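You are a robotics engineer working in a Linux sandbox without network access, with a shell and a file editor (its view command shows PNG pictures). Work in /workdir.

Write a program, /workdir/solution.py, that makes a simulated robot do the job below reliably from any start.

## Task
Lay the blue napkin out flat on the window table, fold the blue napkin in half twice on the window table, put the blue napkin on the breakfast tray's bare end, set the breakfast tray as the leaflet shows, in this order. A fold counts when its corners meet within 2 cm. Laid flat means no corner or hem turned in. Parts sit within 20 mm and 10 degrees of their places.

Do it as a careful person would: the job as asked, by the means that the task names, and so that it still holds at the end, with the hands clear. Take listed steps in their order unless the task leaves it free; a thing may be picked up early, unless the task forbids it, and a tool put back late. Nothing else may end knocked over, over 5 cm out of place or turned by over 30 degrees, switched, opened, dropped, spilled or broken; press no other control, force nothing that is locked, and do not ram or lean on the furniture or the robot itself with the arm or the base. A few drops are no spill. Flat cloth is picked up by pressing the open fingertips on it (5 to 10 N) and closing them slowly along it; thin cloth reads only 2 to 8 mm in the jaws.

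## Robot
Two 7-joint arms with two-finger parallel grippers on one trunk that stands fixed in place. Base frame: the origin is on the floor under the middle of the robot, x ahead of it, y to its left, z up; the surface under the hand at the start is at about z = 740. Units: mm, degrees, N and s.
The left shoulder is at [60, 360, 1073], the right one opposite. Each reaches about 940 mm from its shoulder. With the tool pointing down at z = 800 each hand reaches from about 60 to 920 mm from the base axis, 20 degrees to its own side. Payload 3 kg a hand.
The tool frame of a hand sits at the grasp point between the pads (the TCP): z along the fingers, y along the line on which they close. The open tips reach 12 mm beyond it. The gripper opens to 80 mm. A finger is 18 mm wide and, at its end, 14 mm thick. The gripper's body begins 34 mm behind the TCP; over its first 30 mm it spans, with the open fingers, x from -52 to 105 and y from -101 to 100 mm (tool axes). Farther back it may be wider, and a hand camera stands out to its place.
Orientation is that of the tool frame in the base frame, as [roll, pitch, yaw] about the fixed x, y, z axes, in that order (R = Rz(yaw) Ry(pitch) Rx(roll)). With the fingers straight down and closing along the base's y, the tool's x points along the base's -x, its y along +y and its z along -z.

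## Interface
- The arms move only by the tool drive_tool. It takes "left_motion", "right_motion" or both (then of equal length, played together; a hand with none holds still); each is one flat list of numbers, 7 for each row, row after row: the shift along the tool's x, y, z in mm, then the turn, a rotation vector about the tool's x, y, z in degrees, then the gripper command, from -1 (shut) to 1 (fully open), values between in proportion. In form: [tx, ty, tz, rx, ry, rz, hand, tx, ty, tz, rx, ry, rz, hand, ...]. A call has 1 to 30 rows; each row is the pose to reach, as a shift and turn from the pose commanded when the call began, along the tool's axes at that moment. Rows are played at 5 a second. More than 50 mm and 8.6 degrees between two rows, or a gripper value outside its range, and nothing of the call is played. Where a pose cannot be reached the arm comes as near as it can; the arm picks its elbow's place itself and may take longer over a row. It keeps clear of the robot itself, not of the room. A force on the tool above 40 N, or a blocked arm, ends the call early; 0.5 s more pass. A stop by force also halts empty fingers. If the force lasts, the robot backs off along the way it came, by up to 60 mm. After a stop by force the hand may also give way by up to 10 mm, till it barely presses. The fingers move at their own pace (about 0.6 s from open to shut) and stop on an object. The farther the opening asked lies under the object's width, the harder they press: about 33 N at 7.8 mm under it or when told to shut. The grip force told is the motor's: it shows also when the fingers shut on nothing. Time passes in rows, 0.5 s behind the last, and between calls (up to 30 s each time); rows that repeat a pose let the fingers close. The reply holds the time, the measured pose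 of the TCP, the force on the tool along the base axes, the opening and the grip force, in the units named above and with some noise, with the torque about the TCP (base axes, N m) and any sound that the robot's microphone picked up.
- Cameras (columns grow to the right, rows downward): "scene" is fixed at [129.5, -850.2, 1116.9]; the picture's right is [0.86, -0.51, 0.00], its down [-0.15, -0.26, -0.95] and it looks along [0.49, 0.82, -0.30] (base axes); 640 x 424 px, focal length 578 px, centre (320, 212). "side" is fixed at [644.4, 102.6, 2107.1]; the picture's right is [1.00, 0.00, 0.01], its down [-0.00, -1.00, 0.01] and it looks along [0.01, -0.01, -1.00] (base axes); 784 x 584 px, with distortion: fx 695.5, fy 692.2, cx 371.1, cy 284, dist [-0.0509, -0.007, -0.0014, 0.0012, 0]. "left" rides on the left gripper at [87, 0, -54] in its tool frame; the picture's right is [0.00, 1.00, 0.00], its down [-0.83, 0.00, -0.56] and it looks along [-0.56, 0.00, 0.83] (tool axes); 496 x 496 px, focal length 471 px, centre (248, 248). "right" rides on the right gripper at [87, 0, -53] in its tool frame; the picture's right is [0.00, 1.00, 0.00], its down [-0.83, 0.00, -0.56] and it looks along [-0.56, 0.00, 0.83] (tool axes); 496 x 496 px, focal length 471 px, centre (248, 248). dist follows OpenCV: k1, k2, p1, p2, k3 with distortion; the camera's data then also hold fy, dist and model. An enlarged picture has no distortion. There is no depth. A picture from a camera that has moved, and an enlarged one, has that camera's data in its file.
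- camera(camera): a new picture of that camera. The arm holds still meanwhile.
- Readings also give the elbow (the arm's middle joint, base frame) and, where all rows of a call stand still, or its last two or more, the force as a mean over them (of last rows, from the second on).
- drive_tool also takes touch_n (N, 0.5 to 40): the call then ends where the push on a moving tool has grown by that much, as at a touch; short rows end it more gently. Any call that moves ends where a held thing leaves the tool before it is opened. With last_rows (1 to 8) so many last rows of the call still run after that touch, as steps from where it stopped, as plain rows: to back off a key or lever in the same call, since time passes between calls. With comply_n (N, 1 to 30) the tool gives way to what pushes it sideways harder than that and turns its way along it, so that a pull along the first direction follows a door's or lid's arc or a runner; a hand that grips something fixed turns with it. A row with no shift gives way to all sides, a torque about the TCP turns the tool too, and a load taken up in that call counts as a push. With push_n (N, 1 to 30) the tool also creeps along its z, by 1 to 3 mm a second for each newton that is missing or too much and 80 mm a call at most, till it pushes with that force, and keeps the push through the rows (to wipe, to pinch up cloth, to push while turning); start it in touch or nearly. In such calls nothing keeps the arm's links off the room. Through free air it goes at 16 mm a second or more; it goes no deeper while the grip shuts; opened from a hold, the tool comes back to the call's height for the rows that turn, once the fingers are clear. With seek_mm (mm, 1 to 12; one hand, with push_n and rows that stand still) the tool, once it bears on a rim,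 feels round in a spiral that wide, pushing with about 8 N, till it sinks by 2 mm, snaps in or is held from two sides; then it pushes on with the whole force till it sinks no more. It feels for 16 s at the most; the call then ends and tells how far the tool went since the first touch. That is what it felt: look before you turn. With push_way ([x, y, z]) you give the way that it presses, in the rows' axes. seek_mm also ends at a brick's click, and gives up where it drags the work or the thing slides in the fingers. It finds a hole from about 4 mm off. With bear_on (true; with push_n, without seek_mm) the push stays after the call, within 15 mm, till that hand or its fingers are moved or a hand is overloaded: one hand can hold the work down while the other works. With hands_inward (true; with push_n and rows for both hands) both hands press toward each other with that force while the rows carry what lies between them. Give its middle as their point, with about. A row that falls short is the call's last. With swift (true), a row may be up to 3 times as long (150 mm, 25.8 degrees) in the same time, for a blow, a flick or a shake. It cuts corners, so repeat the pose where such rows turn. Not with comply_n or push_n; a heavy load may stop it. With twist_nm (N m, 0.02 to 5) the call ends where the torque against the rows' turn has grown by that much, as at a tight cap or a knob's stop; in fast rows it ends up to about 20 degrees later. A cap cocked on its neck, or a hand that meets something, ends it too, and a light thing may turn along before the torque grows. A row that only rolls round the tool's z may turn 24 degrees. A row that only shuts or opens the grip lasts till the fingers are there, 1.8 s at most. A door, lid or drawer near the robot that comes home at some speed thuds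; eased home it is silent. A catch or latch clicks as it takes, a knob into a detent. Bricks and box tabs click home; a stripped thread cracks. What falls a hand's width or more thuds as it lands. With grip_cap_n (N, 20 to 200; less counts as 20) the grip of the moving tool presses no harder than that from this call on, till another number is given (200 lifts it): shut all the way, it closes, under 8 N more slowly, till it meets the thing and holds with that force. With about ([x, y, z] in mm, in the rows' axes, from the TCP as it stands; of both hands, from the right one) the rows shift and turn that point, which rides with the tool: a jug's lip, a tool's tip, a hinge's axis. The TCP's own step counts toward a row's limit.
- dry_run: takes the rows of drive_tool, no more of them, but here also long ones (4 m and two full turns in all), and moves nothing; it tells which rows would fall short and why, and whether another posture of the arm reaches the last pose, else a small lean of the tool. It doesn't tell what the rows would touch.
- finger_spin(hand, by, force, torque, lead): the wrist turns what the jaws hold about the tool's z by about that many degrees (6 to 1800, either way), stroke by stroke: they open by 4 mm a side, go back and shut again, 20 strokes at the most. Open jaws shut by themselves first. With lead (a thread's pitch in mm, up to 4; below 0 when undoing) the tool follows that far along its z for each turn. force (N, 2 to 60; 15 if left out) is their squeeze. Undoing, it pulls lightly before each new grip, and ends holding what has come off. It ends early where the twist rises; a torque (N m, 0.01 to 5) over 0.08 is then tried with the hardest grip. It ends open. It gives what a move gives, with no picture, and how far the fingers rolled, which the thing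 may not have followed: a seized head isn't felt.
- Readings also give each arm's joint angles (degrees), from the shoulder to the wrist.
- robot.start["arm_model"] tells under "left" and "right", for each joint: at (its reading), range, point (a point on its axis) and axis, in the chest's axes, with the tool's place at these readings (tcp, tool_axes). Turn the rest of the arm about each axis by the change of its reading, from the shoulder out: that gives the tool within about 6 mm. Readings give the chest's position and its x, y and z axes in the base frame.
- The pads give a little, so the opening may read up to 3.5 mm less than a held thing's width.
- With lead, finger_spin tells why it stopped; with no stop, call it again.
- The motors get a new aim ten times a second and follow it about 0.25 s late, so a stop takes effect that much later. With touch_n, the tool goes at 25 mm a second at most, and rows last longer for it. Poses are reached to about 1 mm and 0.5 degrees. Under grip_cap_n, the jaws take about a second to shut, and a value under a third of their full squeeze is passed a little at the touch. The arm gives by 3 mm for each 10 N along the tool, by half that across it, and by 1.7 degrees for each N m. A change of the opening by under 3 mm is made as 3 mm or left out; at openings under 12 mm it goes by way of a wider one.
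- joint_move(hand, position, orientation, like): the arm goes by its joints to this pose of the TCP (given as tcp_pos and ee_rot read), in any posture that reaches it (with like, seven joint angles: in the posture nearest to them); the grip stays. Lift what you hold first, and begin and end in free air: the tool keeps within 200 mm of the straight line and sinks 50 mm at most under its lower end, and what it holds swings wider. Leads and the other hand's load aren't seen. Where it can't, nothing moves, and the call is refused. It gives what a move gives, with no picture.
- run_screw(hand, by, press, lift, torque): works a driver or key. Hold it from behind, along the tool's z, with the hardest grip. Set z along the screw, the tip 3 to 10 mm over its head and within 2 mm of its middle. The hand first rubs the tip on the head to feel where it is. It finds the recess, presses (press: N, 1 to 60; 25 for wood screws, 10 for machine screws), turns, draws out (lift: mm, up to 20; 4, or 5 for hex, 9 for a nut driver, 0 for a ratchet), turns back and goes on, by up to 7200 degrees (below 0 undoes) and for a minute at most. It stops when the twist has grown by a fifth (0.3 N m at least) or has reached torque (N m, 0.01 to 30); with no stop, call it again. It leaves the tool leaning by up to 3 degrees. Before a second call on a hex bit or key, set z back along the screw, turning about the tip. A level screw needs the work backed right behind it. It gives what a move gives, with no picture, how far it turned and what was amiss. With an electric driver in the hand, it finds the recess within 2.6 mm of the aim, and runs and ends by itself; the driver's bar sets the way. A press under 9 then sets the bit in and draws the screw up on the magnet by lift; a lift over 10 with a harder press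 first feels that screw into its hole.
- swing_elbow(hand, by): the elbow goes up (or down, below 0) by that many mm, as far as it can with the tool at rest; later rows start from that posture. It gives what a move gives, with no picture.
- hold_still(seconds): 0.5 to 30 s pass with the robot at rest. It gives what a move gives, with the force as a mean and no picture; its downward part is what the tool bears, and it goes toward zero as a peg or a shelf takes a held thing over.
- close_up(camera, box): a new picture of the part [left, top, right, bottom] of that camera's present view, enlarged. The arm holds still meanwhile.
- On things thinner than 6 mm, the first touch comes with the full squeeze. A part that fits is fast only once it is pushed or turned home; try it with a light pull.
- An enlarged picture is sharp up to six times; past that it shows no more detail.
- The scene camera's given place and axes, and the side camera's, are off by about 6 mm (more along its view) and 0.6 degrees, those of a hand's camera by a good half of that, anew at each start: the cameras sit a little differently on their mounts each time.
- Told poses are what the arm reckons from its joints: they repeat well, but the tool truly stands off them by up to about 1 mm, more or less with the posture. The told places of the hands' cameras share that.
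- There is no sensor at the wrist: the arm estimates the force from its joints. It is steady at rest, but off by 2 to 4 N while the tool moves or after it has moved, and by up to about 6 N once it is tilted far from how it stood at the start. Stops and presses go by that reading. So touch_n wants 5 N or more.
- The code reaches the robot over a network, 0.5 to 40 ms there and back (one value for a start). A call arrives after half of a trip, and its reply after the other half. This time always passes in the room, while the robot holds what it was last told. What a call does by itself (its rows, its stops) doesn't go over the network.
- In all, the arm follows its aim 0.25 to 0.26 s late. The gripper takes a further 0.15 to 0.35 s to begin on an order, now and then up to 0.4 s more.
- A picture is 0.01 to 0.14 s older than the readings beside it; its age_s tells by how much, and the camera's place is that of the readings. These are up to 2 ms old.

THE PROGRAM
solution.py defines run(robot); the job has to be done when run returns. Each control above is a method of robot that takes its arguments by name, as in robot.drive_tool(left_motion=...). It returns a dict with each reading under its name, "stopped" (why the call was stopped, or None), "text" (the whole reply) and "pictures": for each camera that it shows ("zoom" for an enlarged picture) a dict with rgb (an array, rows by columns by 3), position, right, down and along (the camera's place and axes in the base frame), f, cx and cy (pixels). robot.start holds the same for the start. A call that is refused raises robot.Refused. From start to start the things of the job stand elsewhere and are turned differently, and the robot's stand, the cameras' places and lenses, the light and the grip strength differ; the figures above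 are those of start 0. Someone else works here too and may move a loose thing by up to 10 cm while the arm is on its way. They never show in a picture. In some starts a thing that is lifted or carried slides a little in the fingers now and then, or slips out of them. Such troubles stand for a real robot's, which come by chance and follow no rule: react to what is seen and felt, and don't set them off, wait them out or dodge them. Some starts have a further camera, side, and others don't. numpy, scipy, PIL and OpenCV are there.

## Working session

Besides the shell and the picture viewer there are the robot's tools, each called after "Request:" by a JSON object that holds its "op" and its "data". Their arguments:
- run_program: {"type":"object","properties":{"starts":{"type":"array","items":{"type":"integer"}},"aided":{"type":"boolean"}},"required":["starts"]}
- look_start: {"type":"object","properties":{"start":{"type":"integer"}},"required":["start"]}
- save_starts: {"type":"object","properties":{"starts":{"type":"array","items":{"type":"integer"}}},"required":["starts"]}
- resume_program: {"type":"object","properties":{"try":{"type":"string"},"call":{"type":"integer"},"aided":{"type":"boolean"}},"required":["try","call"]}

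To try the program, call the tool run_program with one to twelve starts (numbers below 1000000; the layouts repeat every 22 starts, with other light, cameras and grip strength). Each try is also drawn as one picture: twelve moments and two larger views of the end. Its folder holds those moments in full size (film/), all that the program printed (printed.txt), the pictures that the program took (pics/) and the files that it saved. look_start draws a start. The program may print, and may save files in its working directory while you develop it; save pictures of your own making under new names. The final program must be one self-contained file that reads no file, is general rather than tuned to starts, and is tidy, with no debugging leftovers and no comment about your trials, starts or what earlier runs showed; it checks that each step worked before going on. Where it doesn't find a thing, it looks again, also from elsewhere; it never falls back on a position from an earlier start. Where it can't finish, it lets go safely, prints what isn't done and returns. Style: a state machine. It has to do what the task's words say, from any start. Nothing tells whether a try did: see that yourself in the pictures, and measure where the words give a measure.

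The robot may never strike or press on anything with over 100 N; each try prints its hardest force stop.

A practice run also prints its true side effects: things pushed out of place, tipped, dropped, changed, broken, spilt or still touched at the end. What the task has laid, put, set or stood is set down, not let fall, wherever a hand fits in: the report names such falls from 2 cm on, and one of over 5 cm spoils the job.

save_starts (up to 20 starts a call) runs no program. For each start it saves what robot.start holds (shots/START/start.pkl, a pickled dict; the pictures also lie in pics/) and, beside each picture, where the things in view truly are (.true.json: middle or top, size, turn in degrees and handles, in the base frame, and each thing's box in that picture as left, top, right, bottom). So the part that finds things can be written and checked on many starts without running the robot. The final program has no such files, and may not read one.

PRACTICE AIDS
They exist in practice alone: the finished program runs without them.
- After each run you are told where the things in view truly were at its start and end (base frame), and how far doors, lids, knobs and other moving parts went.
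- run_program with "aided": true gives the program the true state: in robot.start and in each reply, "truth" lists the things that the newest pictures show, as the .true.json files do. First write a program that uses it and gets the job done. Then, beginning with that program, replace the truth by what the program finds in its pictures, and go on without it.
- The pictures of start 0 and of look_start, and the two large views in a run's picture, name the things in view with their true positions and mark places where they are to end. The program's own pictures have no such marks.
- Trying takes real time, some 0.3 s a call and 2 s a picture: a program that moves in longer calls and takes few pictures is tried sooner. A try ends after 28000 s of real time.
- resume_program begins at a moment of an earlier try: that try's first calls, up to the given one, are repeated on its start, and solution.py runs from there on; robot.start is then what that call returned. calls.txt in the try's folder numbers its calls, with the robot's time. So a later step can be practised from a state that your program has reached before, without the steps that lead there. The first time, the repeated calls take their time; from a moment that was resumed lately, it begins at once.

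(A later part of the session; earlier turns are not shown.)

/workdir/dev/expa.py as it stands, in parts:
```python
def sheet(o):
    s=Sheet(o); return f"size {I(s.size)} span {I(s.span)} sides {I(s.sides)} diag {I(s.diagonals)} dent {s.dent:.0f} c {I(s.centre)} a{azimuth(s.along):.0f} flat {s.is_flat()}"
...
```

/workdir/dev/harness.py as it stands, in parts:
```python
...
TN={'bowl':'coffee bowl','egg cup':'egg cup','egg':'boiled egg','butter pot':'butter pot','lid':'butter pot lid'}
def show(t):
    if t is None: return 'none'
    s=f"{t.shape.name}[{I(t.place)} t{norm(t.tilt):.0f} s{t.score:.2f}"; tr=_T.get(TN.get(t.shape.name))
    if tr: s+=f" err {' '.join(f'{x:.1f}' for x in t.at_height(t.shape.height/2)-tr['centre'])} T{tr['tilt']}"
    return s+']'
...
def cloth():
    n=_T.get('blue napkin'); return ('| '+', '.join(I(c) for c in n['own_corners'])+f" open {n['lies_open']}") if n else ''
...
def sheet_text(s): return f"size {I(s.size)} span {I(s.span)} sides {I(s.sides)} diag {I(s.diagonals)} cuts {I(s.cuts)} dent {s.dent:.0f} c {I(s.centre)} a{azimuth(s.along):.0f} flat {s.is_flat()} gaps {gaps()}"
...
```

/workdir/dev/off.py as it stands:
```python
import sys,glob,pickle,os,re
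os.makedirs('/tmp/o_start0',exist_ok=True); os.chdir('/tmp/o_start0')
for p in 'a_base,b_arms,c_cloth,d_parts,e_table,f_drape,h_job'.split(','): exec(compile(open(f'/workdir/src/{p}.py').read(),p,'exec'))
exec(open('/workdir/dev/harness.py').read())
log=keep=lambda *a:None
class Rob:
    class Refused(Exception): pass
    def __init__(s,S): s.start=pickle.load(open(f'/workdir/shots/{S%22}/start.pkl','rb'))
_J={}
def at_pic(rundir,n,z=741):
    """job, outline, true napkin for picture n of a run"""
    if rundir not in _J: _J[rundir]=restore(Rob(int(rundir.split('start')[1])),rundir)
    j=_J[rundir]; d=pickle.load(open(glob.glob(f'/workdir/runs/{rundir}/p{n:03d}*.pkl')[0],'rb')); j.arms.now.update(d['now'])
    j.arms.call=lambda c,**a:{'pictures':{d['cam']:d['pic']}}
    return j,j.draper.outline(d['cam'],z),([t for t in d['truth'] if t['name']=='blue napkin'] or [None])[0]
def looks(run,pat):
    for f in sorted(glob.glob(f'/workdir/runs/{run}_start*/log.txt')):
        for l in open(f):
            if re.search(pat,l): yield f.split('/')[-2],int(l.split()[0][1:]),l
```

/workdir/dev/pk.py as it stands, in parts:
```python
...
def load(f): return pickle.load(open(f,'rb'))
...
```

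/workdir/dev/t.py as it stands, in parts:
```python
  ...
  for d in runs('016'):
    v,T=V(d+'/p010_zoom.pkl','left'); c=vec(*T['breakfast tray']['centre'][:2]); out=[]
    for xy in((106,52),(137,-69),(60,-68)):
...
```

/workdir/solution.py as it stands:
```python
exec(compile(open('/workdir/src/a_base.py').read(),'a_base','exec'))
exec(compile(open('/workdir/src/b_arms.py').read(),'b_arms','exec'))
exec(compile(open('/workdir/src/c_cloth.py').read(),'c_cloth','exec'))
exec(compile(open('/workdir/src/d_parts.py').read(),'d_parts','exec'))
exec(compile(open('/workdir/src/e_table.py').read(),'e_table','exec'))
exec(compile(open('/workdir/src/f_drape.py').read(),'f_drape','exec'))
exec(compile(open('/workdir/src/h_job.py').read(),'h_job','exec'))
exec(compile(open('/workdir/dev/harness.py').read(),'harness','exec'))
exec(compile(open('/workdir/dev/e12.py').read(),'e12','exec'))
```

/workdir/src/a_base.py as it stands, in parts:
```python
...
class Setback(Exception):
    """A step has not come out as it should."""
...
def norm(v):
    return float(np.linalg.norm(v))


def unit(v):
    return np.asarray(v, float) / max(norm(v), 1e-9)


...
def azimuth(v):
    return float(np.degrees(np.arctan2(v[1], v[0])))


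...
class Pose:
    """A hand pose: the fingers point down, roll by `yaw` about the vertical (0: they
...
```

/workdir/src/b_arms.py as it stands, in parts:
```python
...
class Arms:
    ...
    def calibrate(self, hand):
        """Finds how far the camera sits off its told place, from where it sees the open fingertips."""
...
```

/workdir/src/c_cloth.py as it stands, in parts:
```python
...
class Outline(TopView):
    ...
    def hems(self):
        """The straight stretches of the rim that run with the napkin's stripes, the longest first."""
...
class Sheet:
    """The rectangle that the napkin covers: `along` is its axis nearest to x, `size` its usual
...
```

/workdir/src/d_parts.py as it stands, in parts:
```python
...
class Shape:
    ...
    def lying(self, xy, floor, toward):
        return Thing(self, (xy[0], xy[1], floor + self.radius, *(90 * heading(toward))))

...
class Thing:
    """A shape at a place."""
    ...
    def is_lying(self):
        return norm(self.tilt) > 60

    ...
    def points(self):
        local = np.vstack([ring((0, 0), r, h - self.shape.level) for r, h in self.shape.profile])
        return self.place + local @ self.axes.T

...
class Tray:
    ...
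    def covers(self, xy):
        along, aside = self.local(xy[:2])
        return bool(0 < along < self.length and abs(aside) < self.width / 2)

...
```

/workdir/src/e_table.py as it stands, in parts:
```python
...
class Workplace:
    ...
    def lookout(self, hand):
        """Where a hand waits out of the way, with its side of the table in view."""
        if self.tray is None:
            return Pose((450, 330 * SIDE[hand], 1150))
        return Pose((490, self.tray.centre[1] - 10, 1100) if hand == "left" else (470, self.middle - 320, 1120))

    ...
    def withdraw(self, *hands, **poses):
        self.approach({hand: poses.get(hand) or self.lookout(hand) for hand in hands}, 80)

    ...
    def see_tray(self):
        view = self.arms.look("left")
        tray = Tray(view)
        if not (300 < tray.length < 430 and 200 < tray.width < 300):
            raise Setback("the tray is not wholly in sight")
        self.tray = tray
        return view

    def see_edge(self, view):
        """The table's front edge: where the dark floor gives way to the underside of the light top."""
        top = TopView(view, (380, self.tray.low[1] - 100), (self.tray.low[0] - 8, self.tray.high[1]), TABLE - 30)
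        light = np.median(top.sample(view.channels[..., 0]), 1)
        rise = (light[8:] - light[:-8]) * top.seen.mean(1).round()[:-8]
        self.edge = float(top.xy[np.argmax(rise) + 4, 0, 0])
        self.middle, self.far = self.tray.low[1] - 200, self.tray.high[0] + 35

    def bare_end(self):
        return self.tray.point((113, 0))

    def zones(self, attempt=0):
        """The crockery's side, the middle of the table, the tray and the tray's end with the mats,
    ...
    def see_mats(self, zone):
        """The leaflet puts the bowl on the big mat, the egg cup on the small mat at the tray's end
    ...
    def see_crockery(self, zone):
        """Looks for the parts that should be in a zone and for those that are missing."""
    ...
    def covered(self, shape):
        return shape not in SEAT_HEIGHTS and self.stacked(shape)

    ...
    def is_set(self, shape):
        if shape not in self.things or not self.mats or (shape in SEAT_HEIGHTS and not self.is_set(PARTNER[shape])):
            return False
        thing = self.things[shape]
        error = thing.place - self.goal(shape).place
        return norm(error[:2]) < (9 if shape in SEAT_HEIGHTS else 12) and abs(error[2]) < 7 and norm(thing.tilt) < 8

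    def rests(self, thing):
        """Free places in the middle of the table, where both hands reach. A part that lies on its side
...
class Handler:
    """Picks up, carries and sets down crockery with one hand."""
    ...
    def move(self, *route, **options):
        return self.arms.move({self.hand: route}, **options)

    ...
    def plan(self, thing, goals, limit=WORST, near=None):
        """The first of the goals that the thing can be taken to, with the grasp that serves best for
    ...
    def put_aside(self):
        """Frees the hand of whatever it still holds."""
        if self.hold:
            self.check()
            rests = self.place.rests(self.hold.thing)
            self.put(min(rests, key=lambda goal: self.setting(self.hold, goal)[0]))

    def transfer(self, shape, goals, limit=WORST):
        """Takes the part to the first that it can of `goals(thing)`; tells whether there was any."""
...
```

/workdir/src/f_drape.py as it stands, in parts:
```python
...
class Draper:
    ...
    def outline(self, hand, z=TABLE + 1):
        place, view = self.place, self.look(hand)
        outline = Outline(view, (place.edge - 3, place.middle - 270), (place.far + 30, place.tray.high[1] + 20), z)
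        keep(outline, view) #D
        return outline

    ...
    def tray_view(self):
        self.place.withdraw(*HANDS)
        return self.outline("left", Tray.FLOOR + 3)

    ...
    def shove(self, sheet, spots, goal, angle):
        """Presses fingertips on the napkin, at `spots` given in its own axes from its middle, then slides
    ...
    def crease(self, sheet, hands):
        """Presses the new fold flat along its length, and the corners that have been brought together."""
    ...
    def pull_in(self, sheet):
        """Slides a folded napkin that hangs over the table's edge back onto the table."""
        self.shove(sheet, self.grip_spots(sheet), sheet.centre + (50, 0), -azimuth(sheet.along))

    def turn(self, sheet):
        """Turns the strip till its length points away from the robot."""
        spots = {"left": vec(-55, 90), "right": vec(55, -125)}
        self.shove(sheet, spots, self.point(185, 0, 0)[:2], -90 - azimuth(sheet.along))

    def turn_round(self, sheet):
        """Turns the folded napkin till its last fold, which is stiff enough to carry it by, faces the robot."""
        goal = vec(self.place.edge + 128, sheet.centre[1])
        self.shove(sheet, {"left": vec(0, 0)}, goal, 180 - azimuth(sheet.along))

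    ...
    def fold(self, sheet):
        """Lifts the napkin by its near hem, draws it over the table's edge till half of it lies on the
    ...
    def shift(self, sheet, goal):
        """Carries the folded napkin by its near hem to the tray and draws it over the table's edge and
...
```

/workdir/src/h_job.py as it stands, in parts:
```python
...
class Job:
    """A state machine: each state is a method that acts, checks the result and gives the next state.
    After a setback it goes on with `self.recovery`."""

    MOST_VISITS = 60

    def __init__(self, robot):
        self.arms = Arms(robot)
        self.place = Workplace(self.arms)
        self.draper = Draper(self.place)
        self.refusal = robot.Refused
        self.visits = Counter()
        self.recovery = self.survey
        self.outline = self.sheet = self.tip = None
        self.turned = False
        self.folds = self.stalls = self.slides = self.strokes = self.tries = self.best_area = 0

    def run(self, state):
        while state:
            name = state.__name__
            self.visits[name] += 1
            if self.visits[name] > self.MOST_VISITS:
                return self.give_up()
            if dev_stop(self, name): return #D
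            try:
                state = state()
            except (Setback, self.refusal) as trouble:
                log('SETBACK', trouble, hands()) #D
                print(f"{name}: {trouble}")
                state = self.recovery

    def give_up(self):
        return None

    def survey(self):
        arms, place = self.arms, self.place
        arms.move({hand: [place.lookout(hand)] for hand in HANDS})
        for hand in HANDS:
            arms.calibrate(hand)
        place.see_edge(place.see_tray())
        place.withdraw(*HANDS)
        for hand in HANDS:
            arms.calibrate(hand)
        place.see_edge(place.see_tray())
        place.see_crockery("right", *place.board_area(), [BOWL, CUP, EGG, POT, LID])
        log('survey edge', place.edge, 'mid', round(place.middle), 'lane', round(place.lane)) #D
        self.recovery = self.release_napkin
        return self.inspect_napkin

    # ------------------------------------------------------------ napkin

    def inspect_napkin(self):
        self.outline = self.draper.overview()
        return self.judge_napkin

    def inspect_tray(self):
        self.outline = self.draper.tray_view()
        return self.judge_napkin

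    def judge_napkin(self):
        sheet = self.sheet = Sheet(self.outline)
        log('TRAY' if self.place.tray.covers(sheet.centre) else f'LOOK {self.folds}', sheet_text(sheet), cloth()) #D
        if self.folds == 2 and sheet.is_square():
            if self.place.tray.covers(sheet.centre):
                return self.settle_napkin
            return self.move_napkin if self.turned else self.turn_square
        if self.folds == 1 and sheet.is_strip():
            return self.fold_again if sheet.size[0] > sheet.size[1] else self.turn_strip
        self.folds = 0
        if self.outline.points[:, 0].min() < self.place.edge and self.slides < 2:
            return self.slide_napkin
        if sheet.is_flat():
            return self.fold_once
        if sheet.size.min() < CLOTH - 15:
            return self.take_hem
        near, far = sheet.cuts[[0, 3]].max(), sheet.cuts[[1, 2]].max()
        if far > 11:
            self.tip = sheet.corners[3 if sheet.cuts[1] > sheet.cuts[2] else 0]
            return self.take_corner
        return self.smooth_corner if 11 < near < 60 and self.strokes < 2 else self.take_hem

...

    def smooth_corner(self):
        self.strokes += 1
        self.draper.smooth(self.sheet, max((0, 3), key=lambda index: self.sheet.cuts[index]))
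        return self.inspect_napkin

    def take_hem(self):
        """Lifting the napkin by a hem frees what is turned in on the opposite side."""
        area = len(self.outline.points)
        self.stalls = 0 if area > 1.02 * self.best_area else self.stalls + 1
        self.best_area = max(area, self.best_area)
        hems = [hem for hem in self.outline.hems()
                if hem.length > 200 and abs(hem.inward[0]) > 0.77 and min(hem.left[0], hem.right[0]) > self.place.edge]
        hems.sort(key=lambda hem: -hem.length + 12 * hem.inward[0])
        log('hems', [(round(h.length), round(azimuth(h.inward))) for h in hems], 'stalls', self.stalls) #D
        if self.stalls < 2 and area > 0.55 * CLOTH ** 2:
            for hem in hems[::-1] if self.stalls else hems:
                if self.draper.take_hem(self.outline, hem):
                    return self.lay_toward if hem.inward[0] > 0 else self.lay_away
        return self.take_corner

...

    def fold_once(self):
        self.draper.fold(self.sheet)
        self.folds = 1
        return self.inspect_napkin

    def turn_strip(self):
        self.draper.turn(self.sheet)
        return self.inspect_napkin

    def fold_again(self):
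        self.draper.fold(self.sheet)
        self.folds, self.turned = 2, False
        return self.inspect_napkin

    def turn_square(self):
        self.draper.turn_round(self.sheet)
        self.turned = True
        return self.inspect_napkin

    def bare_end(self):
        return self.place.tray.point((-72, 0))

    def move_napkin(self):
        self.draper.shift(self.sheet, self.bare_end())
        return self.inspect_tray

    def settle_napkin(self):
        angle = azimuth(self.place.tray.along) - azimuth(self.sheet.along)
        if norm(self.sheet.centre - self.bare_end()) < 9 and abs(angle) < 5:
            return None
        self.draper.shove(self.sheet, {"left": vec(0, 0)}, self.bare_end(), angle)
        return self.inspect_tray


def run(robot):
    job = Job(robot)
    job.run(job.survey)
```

```bash
cd /workdir && python - <<'EOF'
def sub(f,a,b,n=1):
    s=open(f).read(); assert s.count(a)>=1,(f,a); open(f,'w').write(s.replace(a,b,n))
def between(f,a,b,new):
    s=open(f).read(); i=s.index(a); j=s.index(b,i) if b else len(s); open(f,'w').write(s[:i]+new+s[j:])
f='src/h_job.py'
sub(f,'MOST_VISITS = 60','MOST_VISITS = 80')
sub(f,'''        self.refusal = robot.Refused
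''','''        self.left, self.right = (Handler(hand, self.place) for hand in HANDS)
        self.troubles = (Setback, robot.Refused)
''')
sub(f,'except (Setback, self.refusal) as trouble','except self.troubles as trouble')
sub(f,'''        self.turned = False
        self.folds = self.stalls = self.slides = self.strokes = self.tries = self.best_area = 0''','''        self.turned = self.napkin_set = False
        self.folds = self.stalls = self.slides = self.strokes = self.tries = self.best_area = self.searches = 0''')
between(f,'    def give_up(self):','    # ------------------------------------------------------------ napkin','''    def give_up(self):
        for release in (self.left.put_aside, self.right.put_aside, self.draper.put_down, self.finish):
            try:
                release()
            except self.troubles as trouble:
                print(f"give_up: {trouble}")
        steps = [("lay the napkin out flat", self.folds > 0), ("fold the napkin twice", self.folds == 2),
                 ("put the napkin on the tray", self.napkin_set)]
        steps += [(f"set the {shape.name} in its place", self.place.is_set(shape)) for shape in LEAFLET]
        print("Not done:", "; ".join(step for step, done in steps if not done) or "the last check")

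    def finish(self):
        if self.place.edge and not any(map(self.draper.holds, HANDS)):
            self.place.withdraw(*HANDS)

    def survey(self):
        arms, place = self.arms, self.place
        aside = (0, 120, -120)[(self.visits["survey"] - 1) % 3]
        arms.move({hand: [Pose((450, 330 * SIDE[hand] + aside, 1150))] for hand in HANDS})
        for hand in HANDS:
            arms.calibrate(hand)
        place.see_edge(place.see_tray())
        place.withdraw(*HANDS)
        for hand in HANDS:
            arms.calibrate(hand)
        place.see_edge(place.see_tray())
        for attempt in range(3):
            if len(place.things) < len(LEAFLET):
                place.see_crockery(place.zones(attempt)[0])
        log('survey edge', place.edge, 'mid', round(place.middle), 'lane', round(place.lane)) #D
        self.recovery = self.release_napkin
        return self.inspect_napkin

''')
sub(f,'''        self.folds = 0
        if self.outline.points[:, 0].min() < self.place.edge and self.slides < 2:
            return self.slide_napkin''','''        hanging = self.outline.points[:, 0].min() < self.place.edge and self.slides < 2
        if hanging and self.folds and not self.place.tray.covers(sheet.centre):
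            return self.pull_in
        self.folds = 0
        if hanging:
            return self.slide_napkin''')
sub(f,'''        if far > 11:''','''        if far > 13 and far > near:''')
sub(f,'''    def smooth_corner(self):''','''    def pull_in(self):
        self.slides += 1
        self.draper.pull_in(self.sheet)
        return self.inspect_napkin

    def smooth_corner(self):''')
sub(f,'''        hems = [hem for hem in self.outline.hems()
                if hem.length > 200 and abs(hem.inward[0]) > 0.77 and min(hem.left[0], hem.right[0]) > self.place.edge]''','''        hems = [hem for hem in self.outline.hems() if hem.length > (200 if area > 0.55 * CLOTH ** 2 else 290)
                and abs(hem.inward[0]) > 0.7 and min(hem.left[0], hem.right[0]) > self.place.edge]''')
sub(f,'''        if self.stalls < 2 and area > 0.55 * CLOTH ** 2:''','''        if self.stalls < 2:''')
between(f,'    def fold_once(self):','def run(robot):','''    def fold_once(self):
        self.draper.fold(self.sheet)
        self.folds, self.slides, self.tip = 1, 0, None
        return self.inspect_napkin

    def turn_strip(self):
        self.draper.crease(self.sheet, HANDS)
        self.draper.turn(self.sheet)
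        return self.inspect_napkin

    def fold_again(self):
        self.draper.fold(self.sheet)
        self.folds, self.slides, self.turned = 2, 0, False
        return self.inspect_napkin

    def turn_square(self):
        self.draper.crease(self.sheet, ["left"])
        self.draper.turn_round(self.sheet)
        self.turned = True
        return self.inspect_napkin

    def move_napkin(self):
        self.place.withdraw(*HANDS)
        self.place.see_tray()
        self.draper.shift(self.sheet, self.place.bare_end())
        return self.inspect_tray

    def settle_napkin(self):
        """Slides the napkin to the middle of the bare end, square with the tray."""
        self.place.see_tray()
        goal, angle = self.place.bare_end(), azimuth(self.place.tray.along) - azimuth(self.sheet.along)
        self.napkin_set = norm(self.sheet.centre - goal) < (12 if self.napkin_set else 8) and abs(angle) < 6
        if self.napkin_set:
            self.recovery = self.release_part
            return self.finish if all(map(self.place.is_set, LEAFLET)) else self.inspect_setting
        self.draper.shove(self.sheet, {"left": vec(0, 0)}, goal, angle)
        return self.inspect_tray if self.recovery == self.release_napkin else self.inspect_setting

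    # ------------------------------------------------------------ crockery

    def inspect_setting(self):
        place = self.place
        place.withdraw(*HANDS)
        place.see_tray()
        if place.mats:
            place.see_crockery(place.zones()[3])
        else:
            place.see_mats(place.zones(self.visits["inspect_setting"] - 1)[3])
        return self.choose_part

    def choose_part(self):
        due = [shape for shape in LEAFLET if not self.place.is_set(shape)]
        if not due:
            return self.review
        if due[0] not in self.place.things or (len(self.place.things) < len(LEAFLET) and self.searches < 2):
            return self.find_parts
        self.searches, self.part = 0, due[0]
        return self.uncover_part if self.place.covered(self.part) else self.set_part

    def find_parts(self):
        for zone in self.place.zones(self.searches)[:3]:
            if len(self.place.things) < len(LEAFLET):
                self.place.see_crockery(zone)
        self.searches += 1
        return self.choose_part if self.searches < 7 else self.give_up

    def set_part(self):
        """The left hand sets the part in its place. What it cannot get at is first put in the middle of the table."""
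        place, shape = self.place, self.part
        ways = [(self.left, True, Handler.WORST), (self.left, False, Handler.WORST), (self.right, False, Handler.WORST)]
        if place.things[shape].place[1] < place.middle - 110:
            place.see_crockery(place.zones()[0])
            ways = [(self.left, True, 8), ways[2], ways[0], ways[1]]
        if shape not in place.things:
            return self.find_parts
        for handler, final, limit in ways:
            if handler.transfer(shape, (lambda _: [place.goal(shape)]) if final else place.rests, limit):
                return self.inspect_setting if final else self.choose_part
        del place.things[shape]
        raise Setback(f"neither hand can take the {shape.name}")

    def uncover_part(self):
        if not self.left.transfer(PARTNER[self.part], self.place.rests):
            raise Setback(f"the {self.part.name} cannot be freed")
        return self.inspect_setting

    def release_part(self):
        self.left.put_aside()
        self.right.put_aside()
        return self.inspect_setting

    def review(self):
        """The napkin has to be in its place still."""
        self.sheet = Sheet(self.draper.tray_view())
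        log('REVIEW', sheet_text(self.sheet), cloth()) #D
        self.napkin_set = self.napkin_set and self.sheet.size.min() > CLOTH / 2 - 20
        return self.settle_napkin if self.sheet.size.min() > CLOTH / 2 - 20 else self.give_up


''')
sub(f,'self.outline = self.sheet = self.tip = None','self.outline = self.sheet = self.tip = self.part = None')
f='src/e_table.py'
sub(f,'''        if self.tray is None:
            return Pose((450, 330 * SIDE[hand], 1150))
''','')
EOF
cat > dev/e13.py <<'EOF'
def dev_stop(job,name): return job.arms.now['clock']>520
def run(robot):
    j=Job(robot); j.survey(); j.recovery=j.release_part; j.review=j.finish
    j.run(j.inspect_setting); log('END',*[show(t) for t in j.place.things.values()])
EOF
cat > /tmp/t3.py <<'EOF'
exec(open('/workdir/dev/off.py').read())
import json,time
j,o,t=at_pic('045_start1',12); w=j.place
for S in range(22):
    T={}
    for f in glob.glob(f'/workdir/shots/{S}/pics/*.true.json'):
        d=json.load(open(f)); d=d if isinstance(d,list) else d.get('things',d)
        for t in d: T[t['name']]=t
    y0=T['breakfast tray']['centre'][1]-325
    tr=w.tray; tr.centre=vec(745,y0+325); tr.along=vec(1,0); tr.length,tr.width=370,248; tr.low,tr.high=tr.centre-(185,124),tr.centre+(185,124)
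    w.middle=y0+1; w.edge=525; w.far=965; w.mats={BOWL:vec(293,52),CUP:vec(323,-69),POT:vec(246,-67)}; w.things={}
    for sh in LEAFLET:
        t=T[TN[sh.name]]; c=np.array(t['centre']); tilt=unit(c[:2]-T['crockery board']['centre'][:2])*t['tilt']; th=Thing(sh,(*c,*tilt)); w.things[sh]=Thing(sh,(*(c+th.up*(sh.level-sh.height/2)),*tilt))
    out=[]; t0=time.time()
    for sh in LEAFLET:
        res=[]
        def log(*a): res.append(a[3])
        if j.left.plan(w.things[sh],[w.goal(sh)],8): out.append(f'D{res[-1]}')
        else:
            p=j.right.plan(w.things[sh],w.rests(w.things[sh])); 
            if p: w.things[sh]=p[0]; q=j.left.plan(p[0],[w.goal(sh)]); out.append(f'{res[0]}/{res[1] if q else "NONE"}')
            else: out.append('NONE')
        w.things[sh]=w.goal(sh)
    print(S,int(y0),*out,'%.1fs'%(time.time()-t0),end=' | ' if S%2==0 else '\n')
# lying things
for y0 in (-50,150):
  tr.centre=vec(745,y0+325); tr.low,tr.high=tr.centre-(185,124),tr.centre+(185,124); w.middle=y0+1
  for sh in (EGG,CUP,POT):
    for xy,fl in (((690,y0-300),752),((660,y0),740),((820,y0+130),740),((700,y0+300),751)):
        out=[]
        for az in range(0,360,45):
            w.things={}
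            for s in LEAFLET[:LEAFLET.index(sh)]: w.things[s]=w.goal(s)
            th=sh.lying(xy,fl,az); code=''
            for step in range(3):
                w.things[sh]=th
                if j.left.plan(th,[w.goal(sh)]): code+='G'; break
                for h in (j.left,j.right):
                    p=h.plan(th,w.rests(th))
                    if p: break
                if not p: code+='X'; break
                th=p[0]; code+=h.hand[0]+('_' if th.is_lying() else '^')
            out.append(code)
        print(y0,sh.name,xy,*out)
EOF
time python /tmp/t3.py
```

```text
0 100 D6.1 0.5/6.0 0.3/2.9 D3.0 D4.4 1.9s | 1 50 2.0/2.1 D6.2 0.3/2.8 0.4/2.8 0.3/0.2 2.8s
2 -50 2.0/2.1 3.5/8.1 0.3/4.4 0.4/2.8 0.3/0.2 2.9s | Traceback (most recent call last):
  File "/tmp/t3.py", line 13, in <module>
    t=T[TN[sh.name]]; c=np.array(t['centre']); tilt=unit(c[:2]-T['crockery board']['centre'][:2])*t['tilt']; th=Thing(sh,(*c,*tilt)); w.things[sh]=Thing(sh,(*(c+th.up*(sh.level-sh.height/2)),*tilt))
                                                               ~^^^^^^^^^^^^^^^^^^
KeyError: 'crockery board'

real	0m9.005s
user	0m8.555s
sys	0m0.234s
```

```bash
cd /workdir && ls && wc -l src/*.py && cat /tmp/t3.py && cat dev/harness.py && cat dev/e13.py && cat dev/mk.py
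```

```text
dev
old
pics
runs
shots
solution.py
src
start0
view
   231 src/a_base.py
   204 src/b_arms.py
   129 src/c_cloth.py
   200 src/d_parts.py
   405 src/e_table.py
   496 src/f_drape.py
   304 src/h_job.py
  1969 total
exec(open('/workdir/dev/off.py').read())
import json,time
j,o,t=at_pic('045_start1',12); w=j.place
for S in range(22):
    T={}
    for f in glob.glob(f'/workdir/shots/{S}/pics/*.true.json'):
        d=json.load(open(f)); d=d if isinstance(d,list) else d.get('things',d)
        for t in d: T[t['name']]=t
    y0=T['breakfast tray']['centre'][1]-325
    tr=w.tray; tr.centre=vec(745,y0+325); tr.along=vec(1,0); tr.length,tr.width=370,248; tr.low,tr.high=tr.centre-(185,124),tr.centre+(185,124)
    w.middle=y0+1; w.edge=525; w.far=965; w.mats={BOWL:vec(293,52),CUP:vec(323,-69),POT:vec(246,-67)}; w.things={}
    for sh in LEAFLET:
        t=T[TN[sh.name]]; c=np.array(t['centre']); tilt=unit(c[:2]-T['crockery board']['centre'][:2])*t['tilt']; th=Thing(sh,(*c,*tilt)); w.things[sh]=Thing(sh,(*(c+th.up*(sh.level-sh.height/2)),*tilt))
    out=[]; t0=time.time()
    for sh in LEAFLET:
        res=[]
        def log(*a): res.append(a[3])
        if j.left.plan(w.things[sh],[w.goal(sh)],8): out.append(f'D{res[-1]}')
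        else:
            p=j.right.plan(w.things[sh],w.rests(w.things[sh])); 
            if p: w.things[sh]=p[0]; q=j.left.plan(p[0],[w.goal(sh)]); out.append(f'{res[0]}/{res[1] if q else "NONE"}')
            else: out.append('NONE')
        w.things[sh]=w.goal(sh)
    print(S,int(y0),*out,'%.1fs'%(time.time()-t0),end=' | ' if S%2==0 else '\n')
# lying things
for y0 in (-50,150):
  tr.centre=vec(745,y0+325); tr.low,tr.high=tr.centre-(185,124),tr.centre+(185,124); w.middle=y0+1
  for sh in (EGG,CUP,POT):
    for xy,fl in (((690,y0-300),752),((660,y0),740),((820,y0+130),740),((700,y0+300),751)):
        out=[]
        for az in range(0,360,45):
            w.things={}
            for s in LEAFLET[:LEAFLET.index(sh)]: w.things[s]=w.goal(s)
            th=sh.lying(xy,fl,az); code=''
            for step in range(3):
                w.things[sh]=th
                if j.left.plan(th,[w.goal(sh)]): code+='G'; break
                for h in (j.left,j.right):
                    p=h.plan(th,w.rests(th))
                    if p: break
                if not p: code+='X'; break
                th=p[0]; code+=h.hand[0]+('_' if th.is_lying() else '^')
            out.append(code)
        print(y0,sh.name,xy,*out)
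import os,pickle,time
_f=open('log.txt','a'); _A=[None]; _n=[0]; _T={}
START=int(os.getcwd().split('start')[-1]) if 'start' in os.getcwd() else 0
I=lambda v:' '.join(str(int(round(x))) for x in np.ravel(v))
TN={'bowl':'coffee bowl','egg cup':'egg cup','egg':'boiled egg','butter pot':'butter pot','lid':'butter pot lid'}
def show(t):
    if t is None: return 'none'
    s=f"{t.shape.name}[{I(t.place)} t{norm(t.tilt):.0f} s{t.score:.2f}"; tr=_T.get(TN.get(t.shape.name))
    if tr: s+=f" err {' '.join(f'{x:.1f}' for x in t.at_height(t.shape.height/2)-tr['centre'])} T{tr['tilt']}"
    return s+']'
_same=[None,0]
def log(*a):
    if a[0]=='SETBACK':
        key=(str(a[1]),round(_A[0].now['clock']/3)); _same[:]=key,(_same[1]+1 if key==_same[0] else 0)
        if _same[1]>2: raise SystemExit('stuck')
    b=_A[0]; print(f"#{_n[0]} {b.now['clock']:.0f}s",*a,file=_f,flush=True)
def hands():
    b=_A[0]; return ' '.join(f"{h[0].upper()}[{I(b.pose(h).p)}|{b.pose(h).yaw:.0f}] w{b.width(h)} fz{b.force(h)[2]:.0f}" for h in HANDS)
def cloth():
    n=_T.get('blue napkin'); return ('| '+', '.join(I(c) for c in n['own_corners'])+f" open {n['lies_open']}") if n else ''
def true_corners(): return np.array(_T['blue napkin']['own_corners'],float)
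def save(name,rgb): cv2.imwrite(f'{name}{_n[0]:03d}.png',np.ascontiguousarray(rgb[...,::-1]))
_fixed={}
def zoom(P,half,c='scene'):
    b=_A[0]
    if c not in _fixed: _fixed[c]=(b.robot.start.get('pictures') or {}).get(c) or b.call('camera',camera=c)['pictures'][c]
    k=View(_fixed[c]); u=k.pixels(P); r=half*k.scale(np.array(P,float)); W,H=k.size
    try: b.call('close_up',camera=c,box=[int(v) for v in[max(0,u[0]-r),max(0,u[1]-r),min(W,u[0]+r),min(H,u[1]+r)]])
    except b.robot.Refused: pass
_call=Arms.call; _init=Arms.__init__
def init(s,robot):
    _init(s,robot); _A[0]=s
    for t in robot.start.get('truth') or []: _T[t['name']]=t
def call(s,control,**a):
    r=_call(s,control,**a); _n[0]+=1
    for t in r.get('truth') or []: _T[t['name']]=t
    if r.get('stopped') and 'as much as was asked' not in r['stopped']: log('  STOP',r['stopped'],hands())
    if control=='drive_tool':
        extra=[l for l in r['text'].split('\n') if not l.startswith(('clock','left_','right_','chest','left joints','right joints','stopped','stops so far'))]
        if extra: log('  NOTE',extra)
    for k,p in (r.get('pictures') or {}).items():
        pickle.dump(dict(pic=p,truth=list(_T.values()),cam=a.get('camera'),mount=dict(s.mount_error),now={k:v for k,v in s.now.items() if k not in('pictures','truth','arm_model','text')}),open(f'p{_n[0]:03d}_{k}.pkl','wb'))
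    return r
Arms.call=call; Arms.__init__=init
def keep(o,v):
    im=o.sample(v.rgb); im[~o.seen]//=3; im[o.mask&~ndimage.binary_erosion(o.mask)]=(255,0,0); save('o',im)
def gaps():
    if 'blue napkin' not in _T: return ''
    c=true_corners(); return I(sorted(norm(c[i]-c[j]) for i in range(4) for j in range(i)))
def sheet_text(s): return f"size {I(s.size)} span {I(s.span)} sides {I(s.sides)} diag {I(s.diagonals)} cuts {I(s.cuts)} dent {s.dent:.0f} c {I(s.centre)} a{azimuth(s.along):.0f} flat {s.is_flat()} gaps {gaps()}"
LIMIT=260
def dev_stop(job,name):
    return name in('take_hem','take_corner') and job.arms.now['clock']>LIMIT
def restore(robot,rundir):
    """A Job whose survey is taken from an earlier run's pictures."""
    import glob
    job=Job(robot); w=job.place; a=job.arms
    fn=f'/workdir/runs/{rundir}/survey.pkl'
    if not os.path.exists(fn):
        fs=sorted(glob.glob(f'/workdir/runs/{rundir}/p*.pkl')); ds=[pickle.load(open(f,'rb')) for f in fs[:9]]
        k=[i for i,d in enumerate(ds) if d['cam']=='right'][2]-1
        d=ds[k]; a.mount_error=d['mount']
        def view(d,h):
            ax=Rotation.from_euler('xyz',d['now'][h+'_ee_rot'],degrees=True).as_matrix(); return View(d['pic'],ax@d['mount'][h])
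        v=view(d,'left'); w.tray=Tray(v); w.see_edge(v); v=view(ds[k+2],'right')
        th=tell_apart([s.search(v,*w.board_area(),TABLE+6) for s in (BOWL,CUP,EGG,POT,LID)])
        pickle.dump((d['mount'],w.tray.__dict__,w.edge,w.middle,w.far,{s.name:(t.state,t.score) for s,t in th.items()}),open(fn,'wb'))
    a.mount_error,td,w.edge,w.middle,w.far,th=pickle.load(open(fn,'rb'))
    w.tray=Tray.__new__(Tray); w.tray.__dict__.update(td)
    w.things={s:Thing(s,*th[s.name]) for s in (BOWL,CUP,EGG,POT,LID) if s.name in th}
    job.recovery=job.release_napkin
    return job
def variant():
    """Pops the next line of dev/queue.txt."""
    L=open('/workdir/dev/queue.txt').read().strip().split('\n'); open('/workdir/dev/queue.txt','w').write('\n'.join(L[1:]))
    print('variant',L[0]); return eval(L[0])
def rel():
    c=true_corners(); return ' '.join('(%d %d %d)'%tuple(q-at(c.mean(0),741)) for q in c)
def look(d,tag,tray=False):
    o=d.tray_view() if tray else d.overview(); s=Sheet(o); log(tag,sheet_text(s),cloth()); return s
def sides():
    c=true_corners(); o=np.argsort(c[:,0]); near,far=o[:2],o[2:]
    return near[np.argsort(-c[near,1])], far[np.argsort(-c[far,1])]
def dev_stop(job,name): return job.arms.now['clock']>520
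def run(robot):
    j=Job(robot); j.survey(); j.recovery=j.release_part; j.review=j.finish
    j.run(j.inspect_setting); log('END',*[show(t) for t in j.place.things.values()])
import sys
parts=sys.argv[1].split(',')
s=''.join(f"exec(compile(open('/workdir/src/{p}.py').read(),'{p}','exec'))\n" for p in parts)
s+="".join(f"exec(compile(open('/workdir/dev/{p}.py').read(),'{p}','exec'))\n" for p in ['harness']+sys.argv[2:])
open('/workdir/solution.py','w').write(s)
```

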